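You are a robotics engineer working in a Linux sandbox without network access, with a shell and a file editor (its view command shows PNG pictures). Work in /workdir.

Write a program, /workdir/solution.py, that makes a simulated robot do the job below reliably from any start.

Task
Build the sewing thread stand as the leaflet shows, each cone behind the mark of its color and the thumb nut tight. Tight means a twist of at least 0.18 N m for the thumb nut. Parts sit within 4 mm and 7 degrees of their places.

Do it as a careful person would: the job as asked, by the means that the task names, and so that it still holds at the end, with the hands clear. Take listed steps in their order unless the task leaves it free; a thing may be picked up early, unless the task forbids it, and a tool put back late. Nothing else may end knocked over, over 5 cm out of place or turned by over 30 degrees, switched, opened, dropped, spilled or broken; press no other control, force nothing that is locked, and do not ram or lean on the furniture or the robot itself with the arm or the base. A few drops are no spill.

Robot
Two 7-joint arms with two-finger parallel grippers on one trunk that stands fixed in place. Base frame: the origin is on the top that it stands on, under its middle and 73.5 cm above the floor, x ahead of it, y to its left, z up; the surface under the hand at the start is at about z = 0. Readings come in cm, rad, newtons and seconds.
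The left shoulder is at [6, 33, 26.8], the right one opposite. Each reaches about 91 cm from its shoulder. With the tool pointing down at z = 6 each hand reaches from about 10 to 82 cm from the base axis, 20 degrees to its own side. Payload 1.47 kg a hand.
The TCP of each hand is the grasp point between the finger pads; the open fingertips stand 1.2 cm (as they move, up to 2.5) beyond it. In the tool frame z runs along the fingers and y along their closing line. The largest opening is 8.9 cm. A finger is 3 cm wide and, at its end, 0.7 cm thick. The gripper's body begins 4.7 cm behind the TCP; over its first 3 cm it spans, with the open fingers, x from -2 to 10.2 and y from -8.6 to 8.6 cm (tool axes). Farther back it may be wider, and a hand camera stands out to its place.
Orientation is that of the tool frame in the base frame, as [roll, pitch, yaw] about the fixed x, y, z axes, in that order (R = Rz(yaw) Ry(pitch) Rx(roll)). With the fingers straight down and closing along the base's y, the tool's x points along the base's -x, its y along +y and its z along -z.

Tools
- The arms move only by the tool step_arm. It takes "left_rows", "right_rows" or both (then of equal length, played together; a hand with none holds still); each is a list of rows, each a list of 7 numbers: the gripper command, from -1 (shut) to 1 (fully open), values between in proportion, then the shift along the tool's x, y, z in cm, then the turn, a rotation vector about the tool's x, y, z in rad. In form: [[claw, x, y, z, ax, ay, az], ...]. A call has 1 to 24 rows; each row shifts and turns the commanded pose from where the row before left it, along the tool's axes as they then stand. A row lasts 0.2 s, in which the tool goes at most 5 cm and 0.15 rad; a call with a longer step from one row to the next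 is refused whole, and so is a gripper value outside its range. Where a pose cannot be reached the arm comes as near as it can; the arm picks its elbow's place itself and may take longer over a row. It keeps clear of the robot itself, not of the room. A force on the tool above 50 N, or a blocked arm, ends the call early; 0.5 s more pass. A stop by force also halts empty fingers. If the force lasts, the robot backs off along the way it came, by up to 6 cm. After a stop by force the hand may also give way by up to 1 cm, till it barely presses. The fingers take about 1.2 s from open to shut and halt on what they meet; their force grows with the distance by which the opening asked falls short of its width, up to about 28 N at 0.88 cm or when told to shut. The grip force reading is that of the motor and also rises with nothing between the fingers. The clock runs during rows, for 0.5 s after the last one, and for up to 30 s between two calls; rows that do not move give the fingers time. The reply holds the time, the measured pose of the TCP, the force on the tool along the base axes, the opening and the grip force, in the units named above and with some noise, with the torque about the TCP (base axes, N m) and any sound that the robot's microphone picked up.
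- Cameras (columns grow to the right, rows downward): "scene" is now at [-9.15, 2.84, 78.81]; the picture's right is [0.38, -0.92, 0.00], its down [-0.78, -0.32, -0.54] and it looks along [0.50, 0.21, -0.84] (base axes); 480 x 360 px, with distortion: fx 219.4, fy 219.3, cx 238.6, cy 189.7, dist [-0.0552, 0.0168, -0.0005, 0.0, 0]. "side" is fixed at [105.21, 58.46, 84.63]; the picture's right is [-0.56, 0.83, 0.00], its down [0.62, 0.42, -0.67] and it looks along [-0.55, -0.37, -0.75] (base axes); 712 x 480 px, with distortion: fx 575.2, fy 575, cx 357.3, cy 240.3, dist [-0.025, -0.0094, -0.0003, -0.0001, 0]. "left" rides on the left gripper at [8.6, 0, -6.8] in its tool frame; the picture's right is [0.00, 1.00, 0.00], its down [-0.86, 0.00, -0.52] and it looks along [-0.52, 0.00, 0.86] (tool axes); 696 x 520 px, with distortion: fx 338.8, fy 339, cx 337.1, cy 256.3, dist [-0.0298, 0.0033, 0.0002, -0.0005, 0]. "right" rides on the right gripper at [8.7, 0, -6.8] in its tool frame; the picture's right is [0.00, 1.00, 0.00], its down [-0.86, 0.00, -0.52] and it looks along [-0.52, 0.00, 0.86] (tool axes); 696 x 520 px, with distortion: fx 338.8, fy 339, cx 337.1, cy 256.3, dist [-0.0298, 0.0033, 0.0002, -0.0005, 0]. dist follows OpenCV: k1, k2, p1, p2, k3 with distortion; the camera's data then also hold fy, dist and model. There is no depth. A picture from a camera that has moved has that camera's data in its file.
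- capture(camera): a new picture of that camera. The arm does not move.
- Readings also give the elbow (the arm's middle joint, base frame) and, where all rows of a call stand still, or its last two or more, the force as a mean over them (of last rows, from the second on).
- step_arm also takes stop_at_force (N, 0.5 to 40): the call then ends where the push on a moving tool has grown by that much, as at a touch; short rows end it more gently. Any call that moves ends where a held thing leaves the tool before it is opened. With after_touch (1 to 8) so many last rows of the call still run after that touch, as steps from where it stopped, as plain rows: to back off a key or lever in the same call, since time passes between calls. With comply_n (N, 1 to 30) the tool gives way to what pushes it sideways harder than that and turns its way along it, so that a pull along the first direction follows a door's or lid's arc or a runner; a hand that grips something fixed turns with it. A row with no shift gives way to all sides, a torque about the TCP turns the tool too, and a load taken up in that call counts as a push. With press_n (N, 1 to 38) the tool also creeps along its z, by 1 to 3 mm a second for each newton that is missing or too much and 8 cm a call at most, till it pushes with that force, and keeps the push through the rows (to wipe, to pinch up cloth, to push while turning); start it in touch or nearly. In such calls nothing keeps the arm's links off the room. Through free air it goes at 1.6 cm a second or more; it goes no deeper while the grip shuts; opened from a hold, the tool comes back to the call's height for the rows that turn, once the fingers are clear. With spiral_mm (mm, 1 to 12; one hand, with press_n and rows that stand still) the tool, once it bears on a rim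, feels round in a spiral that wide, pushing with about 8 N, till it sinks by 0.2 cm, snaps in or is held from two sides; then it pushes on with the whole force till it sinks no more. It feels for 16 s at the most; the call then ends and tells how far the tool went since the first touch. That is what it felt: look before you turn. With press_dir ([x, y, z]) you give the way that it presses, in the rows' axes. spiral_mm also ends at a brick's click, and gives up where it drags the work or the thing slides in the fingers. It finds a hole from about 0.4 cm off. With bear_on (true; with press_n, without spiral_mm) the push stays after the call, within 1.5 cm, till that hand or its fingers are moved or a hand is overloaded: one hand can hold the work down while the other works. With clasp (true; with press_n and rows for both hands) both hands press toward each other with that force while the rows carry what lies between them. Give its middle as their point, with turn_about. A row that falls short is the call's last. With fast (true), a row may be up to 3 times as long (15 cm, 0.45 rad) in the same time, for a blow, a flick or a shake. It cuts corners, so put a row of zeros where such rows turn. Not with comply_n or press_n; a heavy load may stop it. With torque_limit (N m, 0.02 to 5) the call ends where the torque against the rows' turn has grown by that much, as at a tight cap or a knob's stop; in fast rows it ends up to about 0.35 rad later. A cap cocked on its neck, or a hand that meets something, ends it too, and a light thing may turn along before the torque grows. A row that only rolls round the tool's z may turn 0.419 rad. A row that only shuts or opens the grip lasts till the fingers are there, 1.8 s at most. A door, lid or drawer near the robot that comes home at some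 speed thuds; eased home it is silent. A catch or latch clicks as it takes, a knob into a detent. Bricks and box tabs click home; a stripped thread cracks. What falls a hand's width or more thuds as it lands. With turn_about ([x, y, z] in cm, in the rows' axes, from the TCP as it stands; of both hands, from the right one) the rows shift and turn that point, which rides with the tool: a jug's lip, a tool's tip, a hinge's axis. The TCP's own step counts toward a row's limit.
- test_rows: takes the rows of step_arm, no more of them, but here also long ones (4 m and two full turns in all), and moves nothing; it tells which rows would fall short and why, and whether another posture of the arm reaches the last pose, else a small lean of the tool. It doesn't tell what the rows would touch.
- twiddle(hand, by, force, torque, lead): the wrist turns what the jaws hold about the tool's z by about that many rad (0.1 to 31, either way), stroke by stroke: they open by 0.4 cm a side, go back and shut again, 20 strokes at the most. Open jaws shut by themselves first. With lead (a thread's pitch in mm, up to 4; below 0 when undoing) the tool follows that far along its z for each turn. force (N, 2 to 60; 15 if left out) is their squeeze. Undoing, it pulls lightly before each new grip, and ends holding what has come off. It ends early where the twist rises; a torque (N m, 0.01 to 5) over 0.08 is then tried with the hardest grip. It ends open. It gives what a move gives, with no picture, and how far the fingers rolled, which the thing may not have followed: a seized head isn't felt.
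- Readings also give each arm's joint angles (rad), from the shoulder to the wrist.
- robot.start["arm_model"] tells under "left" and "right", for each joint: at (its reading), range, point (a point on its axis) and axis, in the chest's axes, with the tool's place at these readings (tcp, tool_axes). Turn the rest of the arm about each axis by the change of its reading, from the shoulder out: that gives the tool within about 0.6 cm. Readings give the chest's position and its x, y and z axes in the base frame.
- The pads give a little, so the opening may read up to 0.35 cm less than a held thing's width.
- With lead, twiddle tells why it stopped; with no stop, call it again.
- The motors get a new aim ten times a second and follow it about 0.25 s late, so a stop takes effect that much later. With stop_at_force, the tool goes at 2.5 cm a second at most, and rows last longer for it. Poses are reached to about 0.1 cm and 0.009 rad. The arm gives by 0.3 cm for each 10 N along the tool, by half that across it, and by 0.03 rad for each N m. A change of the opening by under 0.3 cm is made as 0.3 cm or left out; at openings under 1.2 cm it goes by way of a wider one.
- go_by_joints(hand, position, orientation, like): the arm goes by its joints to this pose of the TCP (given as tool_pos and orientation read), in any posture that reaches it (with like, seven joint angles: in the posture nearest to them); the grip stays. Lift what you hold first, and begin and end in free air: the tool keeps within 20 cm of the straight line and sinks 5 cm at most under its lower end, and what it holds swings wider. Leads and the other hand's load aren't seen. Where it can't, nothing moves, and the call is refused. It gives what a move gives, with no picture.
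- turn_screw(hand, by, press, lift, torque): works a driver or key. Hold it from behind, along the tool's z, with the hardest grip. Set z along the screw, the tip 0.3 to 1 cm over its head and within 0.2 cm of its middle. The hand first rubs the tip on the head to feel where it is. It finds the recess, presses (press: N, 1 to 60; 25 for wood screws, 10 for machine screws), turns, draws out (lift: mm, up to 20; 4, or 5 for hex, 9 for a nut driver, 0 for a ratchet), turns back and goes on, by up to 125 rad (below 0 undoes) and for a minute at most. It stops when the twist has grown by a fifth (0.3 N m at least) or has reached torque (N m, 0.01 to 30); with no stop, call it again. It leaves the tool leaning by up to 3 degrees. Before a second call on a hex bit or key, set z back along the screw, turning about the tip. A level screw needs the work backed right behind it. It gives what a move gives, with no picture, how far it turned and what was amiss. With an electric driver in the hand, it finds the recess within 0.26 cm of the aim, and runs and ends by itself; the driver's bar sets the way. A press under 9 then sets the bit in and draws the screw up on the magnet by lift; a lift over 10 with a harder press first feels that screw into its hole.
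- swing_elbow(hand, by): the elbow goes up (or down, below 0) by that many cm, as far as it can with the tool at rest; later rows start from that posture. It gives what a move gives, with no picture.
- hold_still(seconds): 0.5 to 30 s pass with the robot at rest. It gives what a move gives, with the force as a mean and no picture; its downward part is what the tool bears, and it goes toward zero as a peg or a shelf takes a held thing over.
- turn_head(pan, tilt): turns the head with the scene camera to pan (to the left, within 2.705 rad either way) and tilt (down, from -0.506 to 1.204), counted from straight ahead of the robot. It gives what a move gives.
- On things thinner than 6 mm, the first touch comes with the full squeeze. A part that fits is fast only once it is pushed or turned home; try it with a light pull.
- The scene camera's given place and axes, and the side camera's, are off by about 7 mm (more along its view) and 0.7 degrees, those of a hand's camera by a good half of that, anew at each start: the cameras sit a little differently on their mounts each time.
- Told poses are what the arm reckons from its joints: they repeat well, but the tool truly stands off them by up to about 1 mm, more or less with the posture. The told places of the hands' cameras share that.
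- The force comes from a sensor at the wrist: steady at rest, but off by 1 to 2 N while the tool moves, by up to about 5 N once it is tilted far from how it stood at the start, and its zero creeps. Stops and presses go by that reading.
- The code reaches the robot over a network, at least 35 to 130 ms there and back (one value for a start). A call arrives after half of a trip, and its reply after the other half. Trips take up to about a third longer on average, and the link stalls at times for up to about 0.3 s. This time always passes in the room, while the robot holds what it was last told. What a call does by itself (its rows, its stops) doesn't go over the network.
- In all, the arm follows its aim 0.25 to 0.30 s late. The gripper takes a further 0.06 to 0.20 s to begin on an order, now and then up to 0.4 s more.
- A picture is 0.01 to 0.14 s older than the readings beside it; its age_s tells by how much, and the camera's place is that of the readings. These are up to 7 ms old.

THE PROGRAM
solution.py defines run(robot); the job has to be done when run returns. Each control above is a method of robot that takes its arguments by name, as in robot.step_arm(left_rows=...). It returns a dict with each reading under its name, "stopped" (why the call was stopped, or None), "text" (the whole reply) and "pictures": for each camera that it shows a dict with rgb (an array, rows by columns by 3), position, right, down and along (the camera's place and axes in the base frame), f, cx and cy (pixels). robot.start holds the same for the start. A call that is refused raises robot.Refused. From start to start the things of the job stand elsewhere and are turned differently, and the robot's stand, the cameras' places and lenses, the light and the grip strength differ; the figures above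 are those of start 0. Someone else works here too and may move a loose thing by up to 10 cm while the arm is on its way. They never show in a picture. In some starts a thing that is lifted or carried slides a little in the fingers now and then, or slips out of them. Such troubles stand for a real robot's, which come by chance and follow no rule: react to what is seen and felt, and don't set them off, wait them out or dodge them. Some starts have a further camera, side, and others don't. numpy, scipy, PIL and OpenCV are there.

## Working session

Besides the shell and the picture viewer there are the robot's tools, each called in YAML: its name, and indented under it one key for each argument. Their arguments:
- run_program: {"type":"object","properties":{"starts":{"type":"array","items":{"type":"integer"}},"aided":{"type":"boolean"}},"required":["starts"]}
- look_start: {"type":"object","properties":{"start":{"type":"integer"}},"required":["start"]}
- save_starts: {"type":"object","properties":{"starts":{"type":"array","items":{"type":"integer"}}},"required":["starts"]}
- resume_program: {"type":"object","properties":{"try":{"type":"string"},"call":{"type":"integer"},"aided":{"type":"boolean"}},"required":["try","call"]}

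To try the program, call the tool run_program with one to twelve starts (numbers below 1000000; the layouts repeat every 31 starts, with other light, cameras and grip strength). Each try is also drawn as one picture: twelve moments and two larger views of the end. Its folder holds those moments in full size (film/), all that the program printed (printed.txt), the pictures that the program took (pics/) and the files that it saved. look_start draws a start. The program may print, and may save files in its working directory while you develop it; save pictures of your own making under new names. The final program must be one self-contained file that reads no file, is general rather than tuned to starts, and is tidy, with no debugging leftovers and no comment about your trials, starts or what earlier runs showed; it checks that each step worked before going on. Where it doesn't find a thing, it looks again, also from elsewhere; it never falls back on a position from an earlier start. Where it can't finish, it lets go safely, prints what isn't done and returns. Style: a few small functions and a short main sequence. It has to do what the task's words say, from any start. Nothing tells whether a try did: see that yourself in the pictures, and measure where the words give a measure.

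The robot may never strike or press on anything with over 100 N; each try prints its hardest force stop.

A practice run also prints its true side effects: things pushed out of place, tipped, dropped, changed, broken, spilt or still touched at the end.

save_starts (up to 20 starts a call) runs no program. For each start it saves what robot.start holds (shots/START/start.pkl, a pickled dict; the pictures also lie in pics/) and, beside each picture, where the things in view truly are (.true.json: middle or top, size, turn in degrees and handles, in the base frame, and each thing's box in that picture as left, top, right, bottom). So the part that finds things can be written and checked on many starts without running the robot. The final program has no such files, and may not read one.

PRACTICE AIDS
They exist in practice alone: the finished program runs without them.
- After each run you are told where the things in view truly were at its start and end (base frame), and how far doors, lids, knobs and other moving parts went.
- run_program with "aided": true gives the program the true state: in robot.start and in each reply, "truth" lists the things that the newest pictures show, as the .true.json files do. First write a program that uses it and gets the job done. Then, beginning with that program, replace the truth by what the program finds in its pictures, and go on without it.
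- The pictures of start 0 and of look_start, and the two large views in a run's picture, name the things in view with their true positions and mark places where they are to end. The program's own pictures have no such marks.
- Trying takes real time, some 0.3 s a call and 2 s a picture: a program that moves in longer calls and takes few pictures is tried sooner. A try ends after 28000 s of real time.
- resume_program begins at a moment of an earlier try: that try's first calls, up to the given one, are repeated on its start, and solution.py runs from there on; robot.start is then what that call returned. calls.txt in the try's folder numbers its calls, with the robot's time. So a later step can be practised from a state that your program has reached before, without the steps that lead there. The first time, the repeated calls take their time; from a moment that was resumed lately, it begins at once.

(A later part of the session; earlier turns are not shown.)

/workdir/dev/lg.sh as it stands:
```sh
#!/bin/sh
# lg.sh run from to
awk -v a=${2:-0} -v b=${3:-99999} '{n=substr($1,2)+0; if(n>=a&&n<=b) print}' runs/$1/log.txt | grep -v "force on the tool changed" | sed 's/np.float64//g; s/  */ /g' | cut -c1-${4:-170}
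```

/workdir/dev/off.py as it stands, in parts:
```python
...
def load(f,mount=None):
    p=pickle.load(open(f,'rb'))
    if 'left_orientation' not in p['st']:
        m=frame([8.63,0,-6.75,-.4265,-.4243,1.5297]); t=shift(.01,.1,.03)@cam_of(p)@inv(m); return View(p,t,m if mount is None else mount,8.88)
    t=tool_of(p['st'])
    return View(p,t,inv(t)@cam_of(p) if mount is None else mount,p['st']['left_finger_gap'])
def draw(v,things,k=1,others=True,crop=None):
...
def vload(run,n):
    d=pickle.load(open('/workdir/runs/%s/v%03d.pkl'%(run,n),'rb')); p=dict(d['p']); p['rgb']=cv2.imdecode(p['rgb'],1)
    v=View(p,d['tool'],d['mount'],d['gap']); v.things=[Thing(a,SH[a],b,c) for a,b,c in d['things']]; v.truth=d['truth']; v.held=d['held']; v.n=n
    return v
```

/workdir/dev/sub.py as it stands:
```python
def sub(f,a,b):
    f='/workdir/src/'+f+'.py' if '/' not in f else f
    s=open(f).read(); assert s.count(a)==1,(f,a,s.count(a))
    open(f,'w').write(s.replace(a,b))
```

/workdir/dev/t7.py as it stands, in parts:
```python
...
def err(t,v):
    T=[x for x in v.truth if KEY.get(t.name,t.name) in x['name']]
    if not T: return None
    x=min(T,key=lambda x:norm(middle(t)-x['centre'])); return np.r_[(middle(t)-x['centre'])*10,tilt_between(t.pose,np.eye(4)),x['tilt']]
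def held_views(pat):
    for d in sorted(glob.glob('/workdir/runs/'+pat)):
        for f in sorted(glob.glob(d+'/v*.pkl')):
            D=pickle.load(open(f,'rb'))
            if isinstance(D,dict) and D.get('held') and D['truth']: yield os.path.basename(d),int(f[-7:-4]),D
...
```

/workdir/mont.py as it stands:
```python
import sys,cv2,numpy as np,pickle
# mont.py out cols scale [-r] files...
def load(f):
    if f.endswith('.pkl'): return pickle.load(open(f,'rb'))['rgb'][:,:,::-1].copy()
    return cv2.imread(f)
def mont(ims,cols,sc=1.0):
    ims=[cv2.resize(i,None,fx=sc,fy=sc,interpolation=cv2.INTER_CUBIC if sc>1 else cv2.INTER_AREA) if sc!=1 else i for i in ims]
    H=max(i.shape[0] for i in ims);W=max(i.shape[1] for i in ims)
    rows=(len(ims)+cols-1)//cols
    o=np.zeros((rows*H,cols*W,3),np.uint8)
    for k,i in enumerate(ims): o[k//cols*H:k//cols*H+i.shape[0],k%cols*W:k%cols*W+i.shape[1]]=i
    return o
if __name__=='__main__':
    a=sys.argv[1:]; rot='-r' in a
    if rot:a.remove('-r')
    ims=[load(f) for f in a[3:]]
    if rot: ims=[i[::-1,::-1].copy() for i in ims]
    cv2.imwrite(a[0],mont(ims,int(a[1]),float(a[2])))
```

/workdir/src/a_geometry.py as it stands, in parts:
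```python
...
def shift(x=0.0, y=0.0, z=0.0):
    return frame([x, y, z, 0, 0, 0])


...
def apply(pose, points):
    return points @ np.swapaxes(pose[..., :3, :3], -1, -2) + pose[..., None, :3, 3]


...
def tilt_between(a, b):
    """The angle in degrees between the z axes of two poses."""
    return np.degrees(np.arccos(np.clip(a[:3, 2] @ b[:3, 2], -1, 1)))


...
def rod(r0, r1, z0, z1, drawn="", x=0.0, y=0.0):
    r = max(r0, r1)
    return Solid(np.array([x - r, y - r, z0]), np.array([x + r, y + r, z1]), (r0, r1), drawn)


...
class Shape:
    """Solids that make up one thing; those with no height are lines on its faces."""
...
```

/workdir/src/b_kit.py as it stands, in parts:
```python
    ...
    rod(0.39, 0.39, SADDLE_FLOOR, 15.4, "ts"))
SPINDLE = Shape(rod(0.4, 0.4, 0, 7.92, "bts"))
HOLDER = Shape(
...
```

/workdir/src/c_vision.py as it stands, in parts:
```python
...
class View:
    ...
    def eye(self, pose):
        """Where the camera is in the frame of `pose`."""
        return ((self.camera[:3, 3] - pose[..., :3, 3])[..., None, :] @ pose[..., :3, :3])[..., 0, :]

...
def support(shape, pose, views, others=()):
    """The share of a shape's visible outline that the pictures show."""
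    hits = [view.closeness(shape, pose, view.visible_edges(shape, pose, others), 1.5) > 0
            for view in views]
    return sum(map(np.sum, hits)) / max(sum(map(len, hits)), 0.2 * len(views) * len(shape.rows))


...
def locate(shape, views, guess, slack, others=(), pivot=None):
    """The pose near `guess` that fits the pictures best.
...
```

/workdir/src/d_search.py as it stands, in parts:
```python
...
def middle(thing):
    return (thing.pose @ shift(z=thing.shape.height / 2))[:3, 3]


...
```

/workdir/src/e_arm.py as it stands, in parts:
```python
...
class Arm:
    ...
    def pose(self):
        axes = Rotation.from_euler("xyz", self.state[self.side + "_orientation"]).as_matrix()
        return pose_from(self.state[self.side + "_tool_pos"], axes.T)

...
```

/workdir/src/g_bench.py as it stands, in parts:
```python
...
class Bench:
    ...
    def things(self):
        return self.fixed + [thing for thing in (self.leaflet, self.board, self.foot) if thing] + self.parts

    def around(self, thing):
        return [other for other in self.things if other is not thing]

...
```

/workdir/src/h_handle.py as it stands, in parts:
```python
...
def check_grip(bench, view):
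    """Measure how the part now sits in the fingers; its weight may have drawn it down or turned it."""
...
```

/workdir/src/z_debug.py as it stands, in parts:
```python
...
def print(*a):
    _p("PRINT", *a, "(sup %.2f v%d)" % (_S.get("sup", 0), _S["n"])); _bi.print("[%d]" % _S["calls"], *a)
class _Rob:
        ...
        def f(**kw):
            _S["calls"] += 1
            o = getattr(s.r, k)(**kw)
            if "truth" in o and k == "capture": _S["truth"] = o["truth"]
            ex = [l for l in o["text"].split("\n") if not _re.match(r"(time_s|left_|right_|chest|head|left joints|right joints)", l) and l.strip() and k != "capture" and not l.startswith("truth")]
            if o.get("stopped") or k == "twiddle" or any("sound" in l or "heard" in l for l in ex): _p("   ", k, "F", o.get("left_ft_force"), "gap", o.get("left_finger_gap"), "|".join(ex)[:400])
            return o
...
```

```bash
cd /workdir && cat runs/016_start28/printed.txt | cut -c1-140 | head -30; dev/lg.sh 016_start28 130 262 180 | grep -v -E 'find (leaflet|board)|slow|place ' | head -70
```

```text
[73] TEST DROP mast [47. 25.  6.]
[74] Setback: test drop.
[211] Setback: the mast did not go in.
[402] Setback: the holder could not be taken as it lay, so room was made.
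[443] TEST DROP holder [85. 12.  5.]
[444] Setback: the holder slipped out.
[495] TEST DROP holder [69. 27. 12.]
[496] Setback: the holder slipped out.
[684] TEST DROP guide [64. 24. 13.]
[685] Setback: the guide slipped out.
[742] TEST DROP guide [49. 28. 20.]
[743] Setback: the guide slipped out.
[785] Setback: the guide cannot be reached.
[814] Setback: the guide cannot be reached.
[842] Setback: the guide cannot be reached.
[870] Setback: the guide cannot be reached.
[898] Setback: the guide cannot be reached.
[926] Setback: the guide cannot be reached.
[954] Setback: the guide cannot be reached.
[982] Setback: the guide cannot be reached.
[984] Not done: the guide is not fitted; the nut is not fitted; the stand is not known to be tight and whole.
[132 272s] PUT mast [47.38 25.84 2.34] tilt 0 hand 80
[134 273s] grip v33 sup 0.83 moved [12.71 -0.25 1.41 -0.04 -4.66 -0.02] err(mm) [-2.5 -1.2 -0.9] tilt 4.9/3
[134 273s] foot v33 True sup 0.85 moved [-0.72 0.13 -0.03 -0. -0.01 -0.01] err(mm) [1. 0.8 0.3] tilt 0.1/0
[137 278s] centre [ 0.11 -0.1 0.02] 3
[138 279s] centre [-0.01 -0.01 -0.38] 1
[139 281s] lower 0.26 F [-0.3, 0.6, 0.7] gap 1.09
[142 283s] grip v34 sup 0.77 moved [-0.05 0.1 -0.09 0.07 0.04 -0. ] err(mm) [-1.5 -1. -1.5] tilt 0.2/2
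[142 283s] foot v34 True sup 0.89 moved [ 0.55 0.04 -0.07 -0.01 0.01 -0.13] err(mm) [0.6 0.4 0.3] tilt 0.1/0
[145 286s] centre [0.21 0.11 0.45] 3
[146 288s] lower 0.24 F [-0.5, 0.8, 0.9] gap 1.09
[149 290s] grip v35 sup 0.79 moved [-0.01 0.05 -0.03 0.03 0.03 -0.01] err(mm) [-2.5 -1.1 -1.8] tilt 0.2/2
[149 290s] foot v35 True sup 0.82 moved [-0.36 0.15 -0.03 -0. 0. -0.05] err(mm) [1. 0.5 0.2] tilt 0.1/0
[151 292s] centre [ 0.15 -0.38 0.05] 2
[152 294s] lower 0.26 F [-0.5, 0.6, 0.9] gap 1.09
[155 297s] grip v36 sup 0.81 moved [-0.04 0.02 -0.02 0.01 0.05 0. ] err(mm) [-1.4 -1.4 -1.9] tilt 0.2/2
[155 297s] foot v36 True sup 0.81 moved [-0.29 -0.2 -0.05 -0.01 0.01 0.03] err(mm) [1.1 0.9 0.2] tilt 0.1/0
[156 298s] centre [-0.11 -0.26 -0.18] 1
[157 300s] lower 0.29 F [-0.8, 0.5, 0.8] gap 1.09
[160 302s] grip v37 sup 0.78 moved [ 0.01 0.01 -0.04 -0. -0.01 0. ] err(mm) [-2.2 -1.1 -1.2] tilt 0.2/2
[160 302s] foot v37 True sup 0.81 moved [ 0.71 0.43 -0.05 -0.01 0.01 -0.15] err(mm) [0.9 0.1 0.1] tilt 0.1/0
[161 304s] centre [-0.29 -0.32 0.48] 1
[162 306s] lower 0.24 F [-0.4, 0.5, 0.9] gap 1.09
[165 308s] grip v38 sup 0.80 moved [-0.04 -0.07 -0.02 -0.05 0.04 0. ] err(mm) [-2. -1. -2.] tilt 0.2/2
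[165 308s] foot v38 True sup 0.83 moved [-0.35 -0.24 -0.06 -0.01 0.01 0.3 ] err(mm) [0.9 0.4 0.1] tilt 0.1/0
[167 311s] centre [-0.07 -0.41 0.34] 2
[168 313s] lower 0.26 F [-0.6, 0.8, 1.1] gap 1.09
[171 315s] grip v39 sup 0.79 moved [-0.06 0.03 -0.03 0.01 0.03 0. ] err(mm) [-1.6 -1.8 -1.7] tilt 0.2/2
[171 315s] foot v39 True sup 0.80 moved [-0.23 0.36 0.01 0. -0. -0.07] err(mm) [1.3 0.4 0.1] tilt 0.1/0
[174 318s] centre [ 0.13 -0.69 -0.41] 3
[175 320s] lower 0.26 F [-0.8, 0.8, 0.9] gap 1.09
[178 322s] grip v40 sup 0.81 moved [ 0.02 -0. -0. 0. -0.01 0. ] err(mm) [-1.3 -1.4 -2. ] tilt 0.3/2
[178 322s] foot v40 True sup 0.85 moved [-0.21 -0.31 0.03 0. -0.01 -0. ] err(mm) [1.3 0.7 0.1] tilt 0.1/0
[181 325s] centre [-0.81 -0.26 -0.48] 3
[182 327s] lower 0.25 F [-0.4, 0.7, 0.9] gap 1.09
[185 329s] grip v41 sup 0.78 moved [ 0.03 -0.02 0.01 -0. -0.01 -0. ] err(mm) [-1.5 -1.4 -1.2] tilt 0.2/2
[185 329s] foot v41 True sup 0.76 moved [ 0.36 0.04 0.02 0. -0.01 -0.14] err(mm) [1.1 0.5 0.1] tilt 0.1/0
[187 331s] centre [-0.22 0. 0.46] 2
[188 333s] lower 0.28 F [-0.8, 0.7, 0.8] gap 1.09
[191 335s] grip v42 sup 0.78 moved [-0.02 -0.03 -0. -0.03 0.02 -0. ] err(mm) [-1.5 -1.5 -1.3] tilt 0.4/2
[191 335s] foot v42 True sup 0.82 moved [-0.05 0.33 -0.08 -0.01 0.01 -0.25] err(mm) [1.4 0.4 0.1] tilt 0.1/0
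[194 339s] centre [-0.27 0.08 0.32] 3
[195 341s] lower 0.30 F [-0.3, 0.8, 0.7] gap 1.09
[198 342s] grip v43 sup 0.82 moved [ 0.03 0.03 -0.04 0.03 -0. -0.01] err(mm) [-1.6 -1.9 -1.5] tilt 0.4/2
[198 342s] foot v43 True sup 0.90 moved [ 0.02 -0.27 -0.04 -0.01 0.01 0.27] err(mm) [1.1 0.5 0. ] tilt 0.1/0
[201 346s] centre [-0.66 0.22 0.32] 3
[202 348s] lower 0.31 F [-0.4, 0.4, 1.2] gap 1.09
[205 350s] grip v44 sup 0.80 moved [-0.03 0.05 -0.02 0.03 0.02 0. ] err(mm) [-1.2 -1.7 -1.4] tilt 0.3/2
[205 350s] foot v44 True sup 0.84 moved [-0.42 0.22 -0.07 -0.01 0.01 0.06] err(mm) [ 1.6 0.6 -0.1] tilt 0.1/0
[207 352s] centre [ 0.39 -0.28 0.19] 2
[208 354s] lower 0.29 F [-0.6, 0.7, 0.8] gap 1.09
[211 356s] grip v45 sup 0.77 moved [ 0.02 0.02 -0.01 0.01 0.01 0. ] err(mm) [-2.2 -1.7 -1.7] tilt 0.5/2
[211 356s] foot v45 True sup 0.81 moved [ 0.44 -0.45 -0.02 -0. 0. -0.09] err(mm) [ 0.9 0.6 -0.1] tilt 0.1/0
[211 356s] PRINT Setback: the mast did not go in. (sup 0.81 v45)
[216 373s] PUT mast [49.26 8.44 2.05] tilt 90 hand 15
[218 379s] lower 0.05 F [-0.5, 0.7, 1.0] gap 1.09
[249 422s] foot v46 True sup 0.94 moved [ 0.61 -0.04 0.65 -0.01 -0.05 0.18] err(mm) [0.4 0.2 0.6] tilt 0.1/0
[249 422s] loose v46 c[32, 9, 5] c[24, 9, 5] c[79, 8, 5] g[75, 23, 3] h[86, 7, 2] h[9, 13, 2] h[44, 6, 3] n[18, 15, 2] s[30, 20, 5] s[34, 20, 5] s[25, 20, 5] m[56, 12, 2] missing [
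[249 422s] TAKE left mast [49.29 8.43 1.72] grip 1 open 3.1 hand 8 tilt 88 lean 80 head 29
[254 444s] sight v55 mast sup 0.83 moved [ 0.28 -0.13 0.1 0.02 -0.07 -0.18] err(mm) [-0.3 -0.1 0.6] tilt 87.9/88
[257 450s] sight v56 mast sup 0.79 moved [-0.23 -0.43 -0.49 -0.15 0.12 -0.04] err(mm) [-0.6 -0.6 0.7] tilt 88.1/88
[259 453s] taken gap 1.12
[262 465s] PUT mast [47.4 25.83 2.36] tilt 0 hand 81
```

```bash
cd /workdir && for r in runs/0{0,1}*; do f=$r/printed.txt; [ -f $f ] && ! grep -q "TEST DROP" $f && echo "$r: $(grep -i -E 'setback|slip' $f | cut -c1-60 | head -5 | tr '\n' ' ')"; done | tail -42; dev/lg.sh 016_start9 130 240 180 | grep -v -E 'find (leaflet|board)|centre|slow|place ' | head -50
```

```text
runs/003_start0: 
runs/004_start0: 
runs/005_start0: 
runs/006_start0: 
runs/007_start0: 
runs/008_start7: 
runs/009_start7: 
runs/010_start7: 
runs/011_start0: 
runs/011_start1: 
runs/011_start11: 
runs/011_start15: 
runs/011_start22: 
runs/011_start24: 
runs/011_start26: 
runs/011_start28: 
runs/011_start3: 
runs/011_start30: 
runs/011_start4: 
runs/011_start6: 
runs/012_start0: [366] Setback: the foot is no longer where it was. [400] Setback: the foot is no longer where it was. [432] Setback: the foot is no longer where it was. [466] Setback: the foot is no longer where it was. [496] Setback: the guide slipped out. 
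runs/012_start4: [262] Setback: the cone bumped into something. [306] Setback: no yellow cone was found. [336] Setback: no yellow cone was found. [361] Setback: no yellow cone was found. [389] Setback: no yellow cone was found. 
runs/012_start6: [357] Setback: the cone did not go down. [387] Setback: the cone slipped out. [425] Setback: the cone is not between the fingers. [467] Setback: the left arm was stopped: stopped (left hand) [499] Setback: the cone cannot be reached. 
runs/012_start7: [402] Setback: the cone did not go down. [493] Setback: the cone did not go down. [582] Setback: the cone did not go down. [689] Setback: the foot is no longer where it was. [795] Setback: the foot is no longer where it was. 
runs/013_start0: [223] Setback: the holder slipped out. [277] Setback: the holder cannot be reached. [306] Setback: the holder cannot be reached. [334] Setback: the holder cannot be reached. [372] Setback: the holder did not come up. 
runs/013_start11: [34] Setback: the mast cannot be reached. [119] Setback: the spindle is not between the fingers. [427] Setback: the guide slipped out. 
runs/013_start15: [3] Setback: no place to look from. [6] Setback: no place to look from. [9] Setback: no place to look from. [12] Setback: no place to look from. [15] Setback: no place to look from. 
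runs/013_start16: 
runs/013_start20: [150] Setback: the spindle slipped out. [188] Setback: the fingers did not close on the spindle. [217] Setback: the spindle cannot be reached. [245] Setback: the spindle cannot be reached. [273] Setback: the spindle cannot be reached. 
runs/013_start4: 
runs/013_start6: 
runs/013_start7: [209] Setback: the holder is not between the fingers. 
runs/014_start0: [95] Setback: the spindle slipped out. [129] Setback: the spindle is no longer where it was. [288] Setback: the hand did not get to the holder. [511] Setback: the thumb nut is not down on the guide arm. 
runs/014_start15: [329] Setback: the guide slipped out. 
runs/014_start20: [250] Setback: the cone slipped out. 
runs/014_start4: [228] Setback: the cone slipped out. [278] Setback: the left arm was stopped on its way. [279] Setback: the cone slipped out. [335] Setback: the holder could not be taken as it lay, so r 
runs/015_start1: [37] Setback: the left arm refused a move: it found no way t [74] Setback: the left arm refused a move: it found no way t [108] Setback: the left arm refused a move: it found no way  [145] Setback: the left arm refused a move: it found no way  [173] Setback: the left arm refused a move: it found no way  
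[131 231s] grip v27 sup 0.59 moved [-0.03 -0.06 0.01 -0.03 0.01 0. ] err(mm) [ 1.6 2.7 -4.2] tilt 0.4/2
[131 231s] foot v27 True sup 0.88 moved [ 0.7 0.11 0.1 0.03 -0.05 0.14] err(mm) [0.9 0.9 0.7] tilt 0.1/0
[134 236s] lower -0.23 F [-0.1, 1.8, -0.4] gap 0.79
[135 237s] lower 0.81 F [-0.6, 1.0, 0.2] gap 0.79
[138 239s] grip v28 sup 0.88 moved [-6.42 -0.17 -3.29 -0.07 3.08 0.01] err(mm) [ 3.4 5.5 -7.2] tilt 3.2/1
[138 239s] foot v28 True sup 0.84 moved [-0.04 -0.04 0.11 0.03 -0.03 0.05] err(mm) [0.8 0.8 0.8] tilt 0.2/0
[142 243s] lower 0.62 F [-0.7, 0.7, 0.9] gap 0.79
[145 245s] grip v29 sup 0.79 moved [-2.1 -0.07 0.74 -0.03 1.75 0. ] err(mm) [ 3.3 6.3 -6.5] tilt 1.8/2
[145 245s] foot v29 True sup 0.83 moved [-0.32 0.18 -0.14 0.03 -0. -0.03] err(mm) [0.5 1. 0.7] tilt 0.2/0
[151 250s] grip v30 sup 0.74 moved [ 6.51 -0.06 -0.64 -0.03 -5.37 0. ] err(mm) [ 2. 3.5 -7.9] tilt 5.4/3
[151 250s] foot v30 True sup 0.90 moved [-0. -0.47 -0.15 0.02 0.02 -0. ] err(mm) [0.5 0.5 0.5] tilt 0.2/0
[155 255s] lower -0.34 F [-0.4, 0.6, 0.5] gap 0.79
[156 256s] lower 0.66 F [-0.7, 0.9, 0.7] gap 0.79
[159 258s] grip v31 sup 0.84 moved [ 0.01 -0.01 0. -0.01 -0.01 -0. ] err(mm) [ 1.8 4.1 -7.3] tilt 0.2/2
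[159 258s] foot v31 True sup 0.83 moved [-0.27 -0.04 0.01 0.02 0. -0.07] err(mm) [0.2 0.5 0.5] tilt 0.2/0
[163 263s] lower 0.66 F [-0.6, 0.7, 0.6] gap 0.79
[166 264s] grip v32 sup 0.79 moved [-6.59 -0.08 -4.21 -0.03 3.21 0.01] err(mm) [ 4. 7.7 -11.7] tilt 3.8/2
[166 264s] foot v32 True sup 0.83 moved [ 0.27 -0.01 -0.14 0.03 0.02 -0.02] err(mm) [0.5 0.4 0.4] tilt 0.2/0
[169 268s] lower 0.20 F [-0.6, 0.9, 0.9] gap 0.79
[173 275s] sight v33 spindle sup 0.66 moved [ 0.68 -0.02 -0.07 0.11 4.15 -0. ] err(mm) [ 2.7 5.3 -12.3] tilt 4.3/0
[173 275s] TAKE left spindle [25.89 18.98 0.9 ] grip 0 open 2.8 hand 15 tilt 1 lean 15 head -150
[179 283s] sight v34 spindle sup 0.88 moved [-0.06 0.42 0.07 -0.06 -0.17 -0. ] err(mm) [ 0.2 1. -0.3] tilt 0.7/0
[182 289s] sight v35 spindle sup 0.85 moved [-0.26 0.67 0.01 0.43 -0.08 0. ] err(mm) [ 0.7 0.8 -0.3] tilt 0.3/0
[184 292s] taken gap 0.79
[186 299s] PUT spindle [59.37 12.12 2.36] tilt 0 hand 15
[188 300s] grip v36 sup 0.79 moved [-0.23 0.12 0.08 0.07 0.07 -0. ] err(mm) [-0.1 1. 0.3] tilt 0.2/0
[188 300s] foot v36 True sup 0.88 moved [-0.76 0.18 0.03 -0.01 0.02 -0.02] err(mm) [-0.3 0.6 0.4] tilt 0.2/0
[195 310s] lower 0.13 F [-0.2, 1.0, 0.2] gap 0.79
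[196 312s] lower -0.01 F [1.1, 3.2, 1.0] gap 0.79
[200 319s] sight v37 spindle sup 0.75 moved [-0.06 0.01 -0. -0.62 -0.45 0. ] err(mm) [-0.6 -0.4 0.1] tilt 0.2/0
[200 319s] TAKE left holder [42.16 31.99 0.09] grip 0 open 4.5 hand 25 tilt 0 lean 25 head -105
[206 326s] sight v38 holder sup 0.83 moved [ 0.6 0.16 -0.46 -0.11 0.03 -0. ] err(mm) [-0.4 0.3 0.4] tilt 0.2/0
[209 332s] sight v39 holder sup 0.94 moved [-0.52 0.36 0.35 0.05 -0.03 0. ] err(mm) [0.1 0.7 0.8] tilt 0.2/0
[211 335s] taken gap 2.47
[213 340s] PUT holder [50.81 12.23 3.75] tilt 0 hand 25
[215 341s] grip v40 sup 0.86 moved [-0.01 0.04 0.03 -0.01 0.05 -0. ] err(mm) [-0.3 0.8 0.6] tilt 0.6/1
[215 341s] foot v40 True sup 0.82 moved [ 0.63 0.22 -0.04 0. 0.01 -0.08] err(mm) [0.3 0.8 0.4] tilt 0.2/0
[215 341s] sight v40 spindle sup 0.62 moved [ 0.05 -0.04 0. -0.04 -0.45 -0. ] err(mm) [-0.4 0.5 0.2] tilt 0.4/0
[221 351s] lower -0.38 F [-0.9, 0.8, 0.0] gap 2.47
[223 357s] lower 0.05 F [-1.0, 0.7, 0.8] gap 2.47
[227 364s] sight v41 holder sup 0.87 moved [ 0.38 -0.29 0.11 0.06 0.05 -0. ] err(mm) [0.1 0.1 1. ] tilt 0.1/0
[227 364s] TAKE left holder [68.7 33.64 0.13] grip 0 open 4.5 hand 25 tilt 0 lean 25 head -75
[233 372s] sight v42 holder sup 0.85 moved [ 0.89 -0.14 -0.27 -0.12 -0.18 0. ] err(mm) [ 0.1 -0.4 1.1] tilt 0.4/0
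[236 378s] sight v43 holder sup 0.94 moved [-0.4 -0.01 0.15 0.22 0.01 -0. ] err(mm) [-0.1 -0. 1.2] tilt 0.3/0
[238 381s] taken gap 2.47
[240 387s] PUT holder [42.35 12.25 3.73] tilt 0 hand 25
```

```bash
cd /workdir && dev/lg.sh 016_start9 100 132 180 | grep -v -E 'find (leaflet|board)|slow|place ' | head -50; cat dev/z.py; python dev/z.py 016_start9:25:spindle:70 016_start9:26:spindle:90 016_start9:27:spindle:90 016_start9:28:spindle:90 016_start9:32:spindle:90 016_start9:33:spindle:70
```

```text
[100 183s] centre [-0.51 0.64 0.1 ] 3
[102 184s] centre [-0.1 -0.03 -0.31] 2
[103 187s] lower -0.37 F [0.2, 0.9, 0.3] gap 0.79
[104 189s] lower 0.02 F [-0.5, 0.7, 1.1] gap 0.79
[108 196s] sight v23 spindle sup 0.78 moved [ 0.11 -0.05 -0.08 0.22 0.71 0. ] err(mm) [-0.8 0.5 0.3] tilt 0.7/0
[108 196s] TAKE left spindle [30.33 18.81 0.96] grip 0 open 2.8 hand 16 tilt 1 lean 15 head -135
[114 204s] sight v24 spindle sup 0.82 moved [ 0.02 -0.03 -0.04 -0.3 -0.02 -0. ] err(mm) [-0.2 0.1 0.2] tilt 0.8/0
[117 210s] sight v25 spindle sup 0.82 moved [-0.12 0.59 0.01 0.28 -0.02 -0. ] err(mm) [ 0.2 -0. 0.2] tilt 0.7/0
[119 213s] taken gap 0.79
[121 219s] PUT spindle [42.33 12.37 2.35] tilt 0 hand 15
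[123 220s] grip v26 sup 0.92 moved [-2.69 0.09 -3.83 0.04 0.08 -0. ] err(mm) [ 1.4 1.9 -3.6] tilt 0.2/0
[123 220s] foot v26 True sup 0.82 moved [ 0.08 -0.21 0.04 0.02 -0.01 -0.02] err(mm) [0.1 0.8 0.6] tilt 0.1/0
[125 224s] centre [ 0.02 -0.09 -0.37] 2
[126 225s] centre [0.09 0.02 0.12] 1
[127 228s] lower -0.19 F [-0.3, 1.1, 0.7] gap 0.79
[128 229s] lower 0.76 F [0.6, 1.6, -0.4] gap 0.79
[131 231s] grip v27 sup 0.59 moved [-0.03 -0.06 0.01 -0.03 0.01 0. ] err(mm) [ 1.6 2.7 -4.2] tilt 0.4/2
[131 231s] foot v27 True sup 0.88 moved [ 0.7 0.11 0.1 0.03 -0.05 0.14] err(mm) [0.9 0.9 0.7] tilt 0.1/0
# z.py run:n:name[:r] ... zoomed crops at the true place (raw above, model below)
exec(open('/workdir/dev/off.py').read())
ims=[]
for s in sys.argv[1:]:
    run,n,name,*r=s.split(':'); r=int(r[0]) if r else 110
    v=vload(run,int(n)); t=min([t for t in v.things if t.name==name],key=lambda t:norm(middle(t)-v.tool[:3,3]))
    others=[x for x in v.things if x is not t]
    T=[x for x in v.truth if {'cone':'mini'}.get(name,name) in x['name']]
    if T:
        x=min(T,key=lambda x:norm(middle(t)-x['centre'])); t.pose=shift(*(x['centre']-middle(t)))@t.pose
    print(s,support(t.shape,t.pose,[v],others),step_of(t.pose))
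    ims.append(np.vstack([cv2.resize(draw(v,th,6,crop=(middle(t),r)),(500,500),interpolation=cv2.INTER_AREA) for th in ([],[t])]))
cv2.imwrite('/workdir/pics/z.png',np.hstack(ims))
016_start9:25:spindle:70 0.8235294117647058 [30.34 18.8   0.94 -0.02  0.01 -2.36]
016_start9:26:spindle:90 0.68 [47.4  14.09  5.74 -0.   -0.   -2.11]
016_start9:27:spindle:90 0.6666666666666666 [42.2  12.13  4.04  0.    0.01 -2.11]
016_start9:28:spindle:90 0.6153846153846154 [42.3  12.21  4.04  0.    0.   -2.11]
016_start9:32:spindle:90 0.4166666666666667 [42.12 11.83  4.14  0.01  0.   -2.11]
016_start9:33:spindle:70 0.6590909090909091 [42.   11.51  3.74  0.    0.   -2.09]
```

```bash
cd /workdir && cat > dev/z2.py <<'E'
# z2.py run:n:name[:r] ... zoomed crops (raw, logged pose, true place)
exec(open('/workdir/dev/off.py').read())
ims=[]
for s in sys.argv[1:]:
    run,n,name,*r=s.split(':'); r=int(r[0]) if r else 110
    v=vload(run,int(n)); t=min([t for t in v.things if t.name==name],key=lambda t:norm(middle(t)-v.tool[:3,3]))
    c=apply(t.pose,np.array([[0,0,t.shape.height*.75]]))[0]
    ims.append(np.vstack([cv2.resize(draw(v,th,6,crop=(c,r)),(460,460),interpolation=cv2.INTER_AREA) for th in ([],[t])]))
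cv2.imwrite('/workdir/pics/z.png',np.hstack(ims))
E
python dev/z2.py 016_start9:25:spindle:70 016_start9:26:spindle:70 016_start9:27:spindle:70 016_start9:33:spindle:70
```

```text
(no output)
```

View /workdir/pics/z.png

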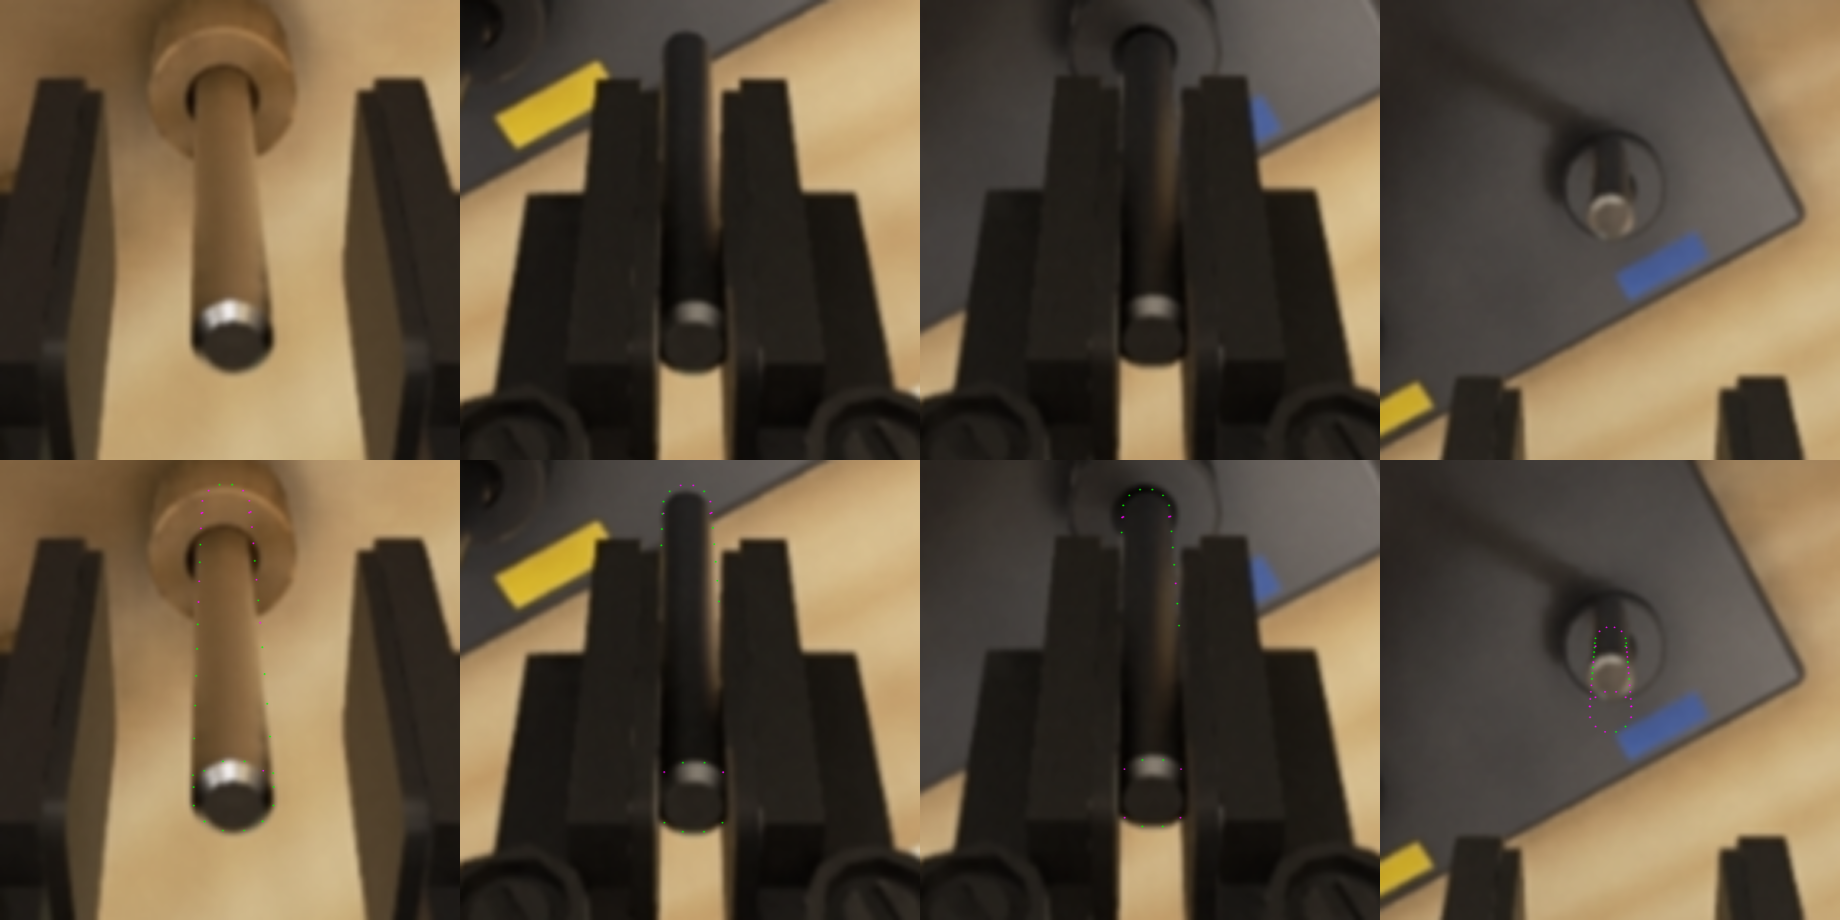

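```bash
cd /workdir && cat dev/t7.py; grep -h "grip v" runs/01[3-6]_*/log.txt | wc -l; python - <<'E'
import pickle
d=pickle.load(open('/workdir/runs/016_start9/v026.pkl','rb'))
for t in d['truth']: print(t)
E
```

```text
# in-hand fit on all logged held views
exec(open('/workdir/dev/off.py').read())
import types
KEY={'cone':'mini'}
def err(t,v):
    T=[x for x in v.truth if KEY.get(t.name,t.name) in x['name']]
    if not T: return None
    x=min(T,key=lambda x:norm(middle(t)-x['centre'])); return np.r_[(middle(t)-x['centre'])*10,tilt_between(t.pose,np.eye(4)),x['tilt']]
def held_views(pat):
    for d in sorted(glob.glob('/workdir/runs/'+pat)):
        for f in sorted(glob.glob(d+'/v*.pkl')):
            D=pickle.load(open(f,'rb'))
            if isinstance(D,dict) and D.get('held') and D['truth']: yield os.path.basename(d),int(f[-7:-4]),D
if __name__=='__main__':
  for run,n,D in held_views(sys.argv[1]):
    v=vload(run,n); t=v.things[v.held]; e0=err(t,v)
    if e0 is None: continue
    arm=types.SimpleNamespace(held=t,pose=v.tool,gap=D['gap']); arm.hold=lambda th,ih:setattr(th,'pose',v.tool@ih)
    b=types.SimpleNamespace(arm=arm,around=lambda x:[o for o in v.things if o is not x]); p0=t.pose; t0=time.time()
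    try: check_grip(b,v)
    except Setback as e: print(e)
    e1=err(t,v)
    if norm(e0[:3])>2.2 or norm(e1[:3])>2.2 or abs(e1[3]-e1[4])>2.5: print(run,n,t.name,'gap',D['gap'],'before',e0,'after',e1,'sup %.2f'%support(t.shape,t.pose,[v],b.around(t)),'%.1fs'%(time.time()-t0),flush=True)
253
{'name': 'thread stand foot', 'centre': [50.8, 10.1, 2.7], 'size': [25.0, 11.3, 3.6], 'yaw': 179.0, 'tilt': 0, 'foot_top_z': [0.9, 4.5]}
{'name': 'mast', 'centre': [50.8, 6.2, 10.1], 'size': [2.4, 2.9, 15.5], 'yaw': 179.0, 'tilt': 0, 'foot_top_z': [2.3, 17.8]}
{'name': 'spindle', 'centre': [50.9, 12.2, 6.3], 'size': [0.8, 0.8, 8.0], 'yaw': -166.0, 'tilt': 0, 'foot_top_z': [2.3, 10.3]}
{'name': 'cone holder', 'centre': [68.7, 33.6, 1.6], 'size': [4.4, 4.4, 3.2], 'yaw': -164.0, 'tilt': 0, 'foot_top_z': [0.0, 3.2]}
{'name': 'red mini cone', 'centre': [26.6, 7.2, 4.5], 'size': [4.4, 4.4, 7.1], 'yaw': -5.0, 'tilt': 0, 'foot_top_z': [0.9, 8.0]}
{'name': 'spindle', 'centre': [47.4, 14.1, 9.7], 'size': [0.8, 0.8, 8.0], 'yaw': -166.0, 'tilt': 0, 'foot_top_z': [5.7, 13.7]}
{'name': 'cone holder', 'centre': [81.2, 6.4, 2.5], 'size': [4.4, 4.4, 3.2], 'yaw': -178.0, 'tilt': 0, 'foot_top_z': [0.9, 4.1]}
{'name': 'yellow mini cone', 'centre': [74.8, 7.8, 4.5], 'size': [4.4, 4.4, 7.1], 'yaw': 179.0, 'tilt': 0, 'foot_top_z': [0.9, 8.0]}
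{'name': 'spindle', 'centre': [25.9, 18.8, 4.9], 'size': [0.8, 0.8, 8.0], 'yaw': 179.0, 'tilt': 0, 'foot_top_z': [0.9, 8.9]}
{'name': 'cone holder', 'centre': [42.2, 31.9, 1.6], 'size': [4.4, 4.4, 3.2], 'yaw': 14.0, 'tilt': 0, 'foot_top_z': [0.0, 3.2]}
{'name': 'blue mini cone', 'centre': [33.0, 8.3, 4.5], 'size': [4.4, 4.4, 7.1], 'yaw': 179.0, 'tilt': 0, 'foot_top_z': [0.9, 8.0]}
{'name': 'guide arm', 'centre': [75.5, 22.8, 2.5], 'size': [21.0, 2.2, 0.8], 'yaw': 179.0, 'tilt': 0, 'foot_top_z': [2.1, 2.9]}
{'name': 'thumb nut', 'centre': [20.4, 23.1, 1.7], 'size': [2.8, 2.8, 1.6], 'yaw': 89.0, 'tilt': 0, 'foot_top_z': [0.9, 2.5]}
{'name': 'thread stand parts board', 'centre': [50.9, 15.6, 1.6], 'size': [76.0, 23.5, 3.1], 'yaw': 179.0, 'tilt': 0, 'foot_top_z': [0.0, 3.1]}
{'name': 'thread stand leaflet', 'centre': [49.3, -10.5, 13.3], 'size': [42.0, 19.3, 26.5], 'yaw': -178.0, 'tilt': 0, 'foot_top_z': [0.0, 26.5]}
```

```bash
cd /workdir && cat > dev/z3.py <<'E'
# z3.py run:n:name:height[:r] ... zoomed crops at a height of the part (raw, model after a small fit)
exec(open('/workdir/dev/off.py').read())
ims=[]
for s in sys.argv[1:]:
    run,n,name,h,*r=s.split(':'); r=int(r[0]) if r else 25
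    v=vload(run,int(n)); t=min([t for t in v.things if t.name==name],key=lambda t:norm(middle(t)-v.tool[:3,3]))
    t.pose=locate(t.shape,[v],t.pose,(.05,.05,.05,.01,.01,0))
    c=apply(t.pose,np.array([[0,0,float(h)]]))[0]
    a=draw(v,[],8,crop=(c,r)); b=draw(v,[t],8,crop=(c,r))
    ims.append(np.vstack([cv2.resize(x,(300,300),interpolation=cv2.INTER_AREA) for x in (a,b)]))
cv2.imwrite('/workdir/pics/z.png',np.hstack(ims))
E
python dev/z3.py 016_start9:64:spindle:0:20 016_start9:64:spindle:8:20 016_start3:66:spindle:0:20 016_start3:66:spindle:8:20 016_start3:67:spindle:0:20 016_start3:67:spindle:8:25
```

```text
(no output)
```

View /workdir/pics/z.png

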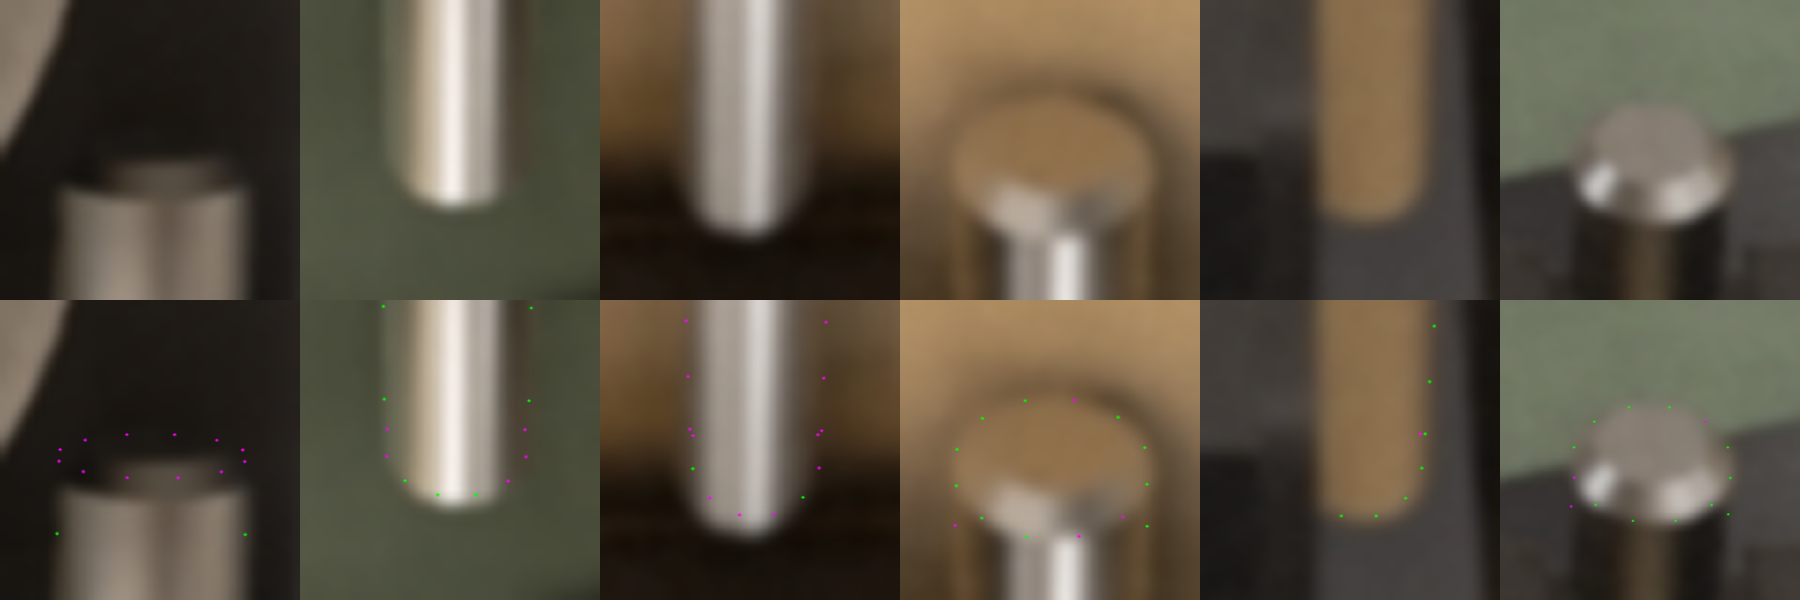

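```bash
cd /workdir && cat > dev/t11.py <<'E'
# spindle model variants on held views
import sys; ARG=sys.argv[1:]; exec(open('/workdir/dev/t7.py').read().split("if __name__")[0])
L=[(run,n) for run,n,D in held_views('01[3-6]_*') if D['things'][D['held']][0]=='spindle']
V=[vload(*x) for x in L]; print(len(V))
def var(c,d,h=8.0,drawn='bts',ends='bt'): return Shape(rod(.4-c,.4,0,d,'b' if 'b' in ends else ''),rod(.4,.4,d,h-d,drawn),rod(.4,.4-c,h-d,h,'t' if 't' in ends else ''))
for label,sh in (('old',SPINDLE),('c.1',var(.1,.1)),('c.08',var(.08,.08)),('c.12',var(.12,.12)),('noends',var(.1,.1,ends='')),('top',var(.1,.1,ends='t'))):
    R=[];bad=[]
    for v,l in zip(V,L):
        t=copy(v.things[v.held]); t.shape=sh; t.pose=t.pose@shift(z=(SPINDLE.height-sh.height)/2); e0=err(t,v)
        if e0 is None or norm(e0[:3])>1.7: continue
        others=[o for k,o in enumerate(v.things) if k!=v.held]
        arm=types.SimpleNamespace(held=t,pose=v.tool,gap=.8); arm.hold=lambda th,ih:setattr(th,'pose',v.tool@ih)
        b=types.SimpleNamespace(arm=arm,around=lambda x:others); p0=t.pose
        s0=support(sh,locate(sh,[v],p0,(.04,.04,.04,.004,.004,0),others),[v],others)
        try: check_grip(b,v)
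        except Setback as e: print(e)
        e1=err(t,v); R.append([s0,norm(e1[:3]),norm((t.pose-p0)[:3,3])*10])
        if R[-1][2]>1.5: bad.append('%s:%d %.1f'%(*l,R[-1][2]))
    R=np.array(R); print(label,len(R),R.mean(0),np.percentile(R[:,0],10),bad,flush=True)
E
OMP_NUM_THREADS=1 python dev/t11.py
```

```text
73
old 60 [0.73 1.48 1.04] 0.5538461538461539 ['013_start11:39 2.4', '013_start4:22 1.6', '014_start20:30 2.1', '015_start22:93 17.9', '015_start24:22 1.7', '015_start24:41 1.5', '015_start26:53 1.7', '016_start22:22 2.1', '016_start3:36 4.3', '016_start3:52 1.9', '016_start9:22 2.1', '016_start9:26 4.6']
c.1 60 [0.71 1.48 1.37] 0.5632478632478632 ['013_start4:22 1.6', '015_start22:93 1.5', '015_start24:42 49.2', '015_start26:88 1.7', '016_start22:22 2.0', '016_start28:66 1.6', '016_start3:52 1.7', '016_start9:22 2.1']
c.08 60 [0.67 1.22 0.76] 0.5542857142857143 ['013_start4:22 4.0', '015_start22:93 7.3', '015_start24:22 1.7', '015_start26:53 1.6', '015_start26:88 1.6', '016_start22:22 2.0', '016_start28:70 3.2', '016_start3:52 1.8', '016_start9:22 2.1']
c.12 60 [0.73 1.01 0.62] 0.6205705705705705 ['013_start11:39 2.1', '013_start4:22 1.6', '015_start22:93 1.6', '015_start24:22 1.6', '015_start26:88 1.7', '016_start22:22 1.9', '016_start28:66 1.7', '016_start3:52 1.8', '016_start9:22 2.0']
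noends 60 [0.75 1.08 0.63] 0.5833333333333334 ['013_start11:39 5.5', '013_start4:22 1.5', '015_start24:22 1.6', '015_start26:53 1.6', '015_start26:88 1.5', '016_start22:22 2.3', '016_start28:66 1.5', '016_start3:52 1.7', '016_start9:22 2.0']
top 60 [0.71 1.04 0.62] 0.5632478632478632 ['013_start4:22 4.0', '015_start22:93 1.5', '015_start26:88 1.7', '016_start22:22 2.0', '016_start28:66 1.6', '016_start3:52 1.7', '016_start9:22 2.0']
```

```bash
cd /workdir && python - <<'E'
exec(open('/workdir/dev/sub.py').read())
sub('b_kit','SPINDLE = Shape(rod(0.4, 0.4, 0, 7.92, "bts"))','SPINDLE = Shape(rod(0.28, 0.4, 0, 0.12, "b"), rod(0.4, 0.4, 0.12, 7.88, "bts"), rod(0.4, 0.28, 7.88, 8.0, "t"))')
E
cat > dev/t12.py <<'E'
# hover views only (first look after carrying): real slides and fit errors
import sys; ARG=sys.argv[1:]; exec(open('/workdir/dev/t7.py').read().split("if __name__")[0])
import re
for d in sorted(glob.glob('/workdir/runs/'+ARG[0])):
    txt=open(d+'/log.txt').read(); run=os.path.basename(d)
    for n in re.findall(r'PUT [^\n]*\n[^\n]*grip v(\d+)',txt):
        v=vload(run,int(n)); t=v.things[v.held]; e0=err(t,v); gap=pickle.load(open(d+'/v%03d.pkl'%int(n),'rb'))['gap']
        if e0 is None: continue
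        arm=types.SimpleNamespace(held=t,pose=v.tool,gap=gap); arm.hold=lambda th,ih:setattr(th,'pose',v.tool@ih)
        b=types.SimpleNamespace(arm=arm,around=lambda x:[o for o in v.things if o is not x]); p0=t.pose
        try: check_grip(b,v)
        except Setback as e: print(e)
        e1=err(t,v); ahead=np.cross([0,0,1],v.tool[:3,1]); f=lambda e:np.array([e[:3]@ahead,e[:3]@v.tool[:3,1],*e[2:]]).round(1)
        if norm(e0[:3])>2.2 or norm(e1[:3])>2.2 or abs(e1[3]-e1[4])>1.7: print(run,n,t.name,'lean %.0f'%(180-tilt_between(v.tool,np.eye(4))),'before',f(e0),'after',f(e1),'sup %.2f'%support(t.shape,t.pose,[v],b.around(t)),flush=True)
E
OMP_NUM_THREADS=1 python dev/t12.py '01[3-6]_*'
```

```text
013_start0 39 holder lean 44 before [ 4.9 -0.3 20.   0.7  2. ] after [ 0.5 -0.3 -0.   1.8  2. ] sup 0.71
013_start11 79 cone lean 20 before [-0.4 -0.4 15.3  0.8  1. ] after [-0.4 -0.1  0.8  0.8  1. ] sup 0.96
013_start11 94 guide lean 11 before [0.1 0.7 2.3 1.1 2. ] after [-0.2  1.  -1.6  3.2  2. ] sup 0.88
013_start4 74 nut lean 20 before [1.1 0.2 0.2 0.1 2. ] after [0.9 0.2 0.4 0.1 2. ] sup 0.75
013_start7 73 nut lean 20 before [0.8 0.5 0.6 0.3 2. ] after [0.8 0.6 0.7 0.2 2. ] sup 0.86
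014_start0 81 cone lean 20 before [-0.5 -0.7  6.9  0.1  0. ] after [-0.4 -0.6  1.2  1.3  0. ] sup 0.88
014_start15 72 guide lean 1 before [ 1.  -0.3  3.6  0.6  3. ] after [ 0.5 -0.3  0.6  3.4  3. ] sup 0.96
015_start22 88 spindle lean 15 before [ 2.1  0.2 -0.7  0.1  2. ] after [-1.2  0.2 -3.3  1.2  2. ] sup 0.78
015_start26 88 spindle lean 80 before [  1.    0.1  -0.8   0.2 179. ] after [  0.5   0.2  -1.1   1.5 179. ] sup 0.86
015_start30 68 spindle lean 80 before [ -0.   -0.2  -0.2   0.1 180. ] after [ -0.1  -0.2  -0.1   0.1 180. ] sup 0.86
016_start22 44 spindle lean 80 before [ -0.4   1.3  -0.8   0.2 179. ] after [ -0.1   1.3  -0.5   0.3 179. ] sup 0.82
016_start28 33 mast lean 80 before [-3.8  0.7 -2.   0.4  3. ] after [-0.4  0.9 -0.2  3.   3. ] sup 0.87
016_start28 128 cone lean 20 before [-0.7  0.7  3.5  0.   0. ] after [0.4 0.9 2.4 0.4 0. ] sup 0.93
016_start3 52 spindle lean 15 before [-0.7 -0.2  1.3  0.5  1. ] after [-1.2 -0.1  2.2  1.2  1. ] sup 0.78
016_start3 75 holder lean 35 before [-1.1  0.1  2.   0.2  0. ] after [-0.8  0.3  0.9  0.5  0. ] sup 0.68
```

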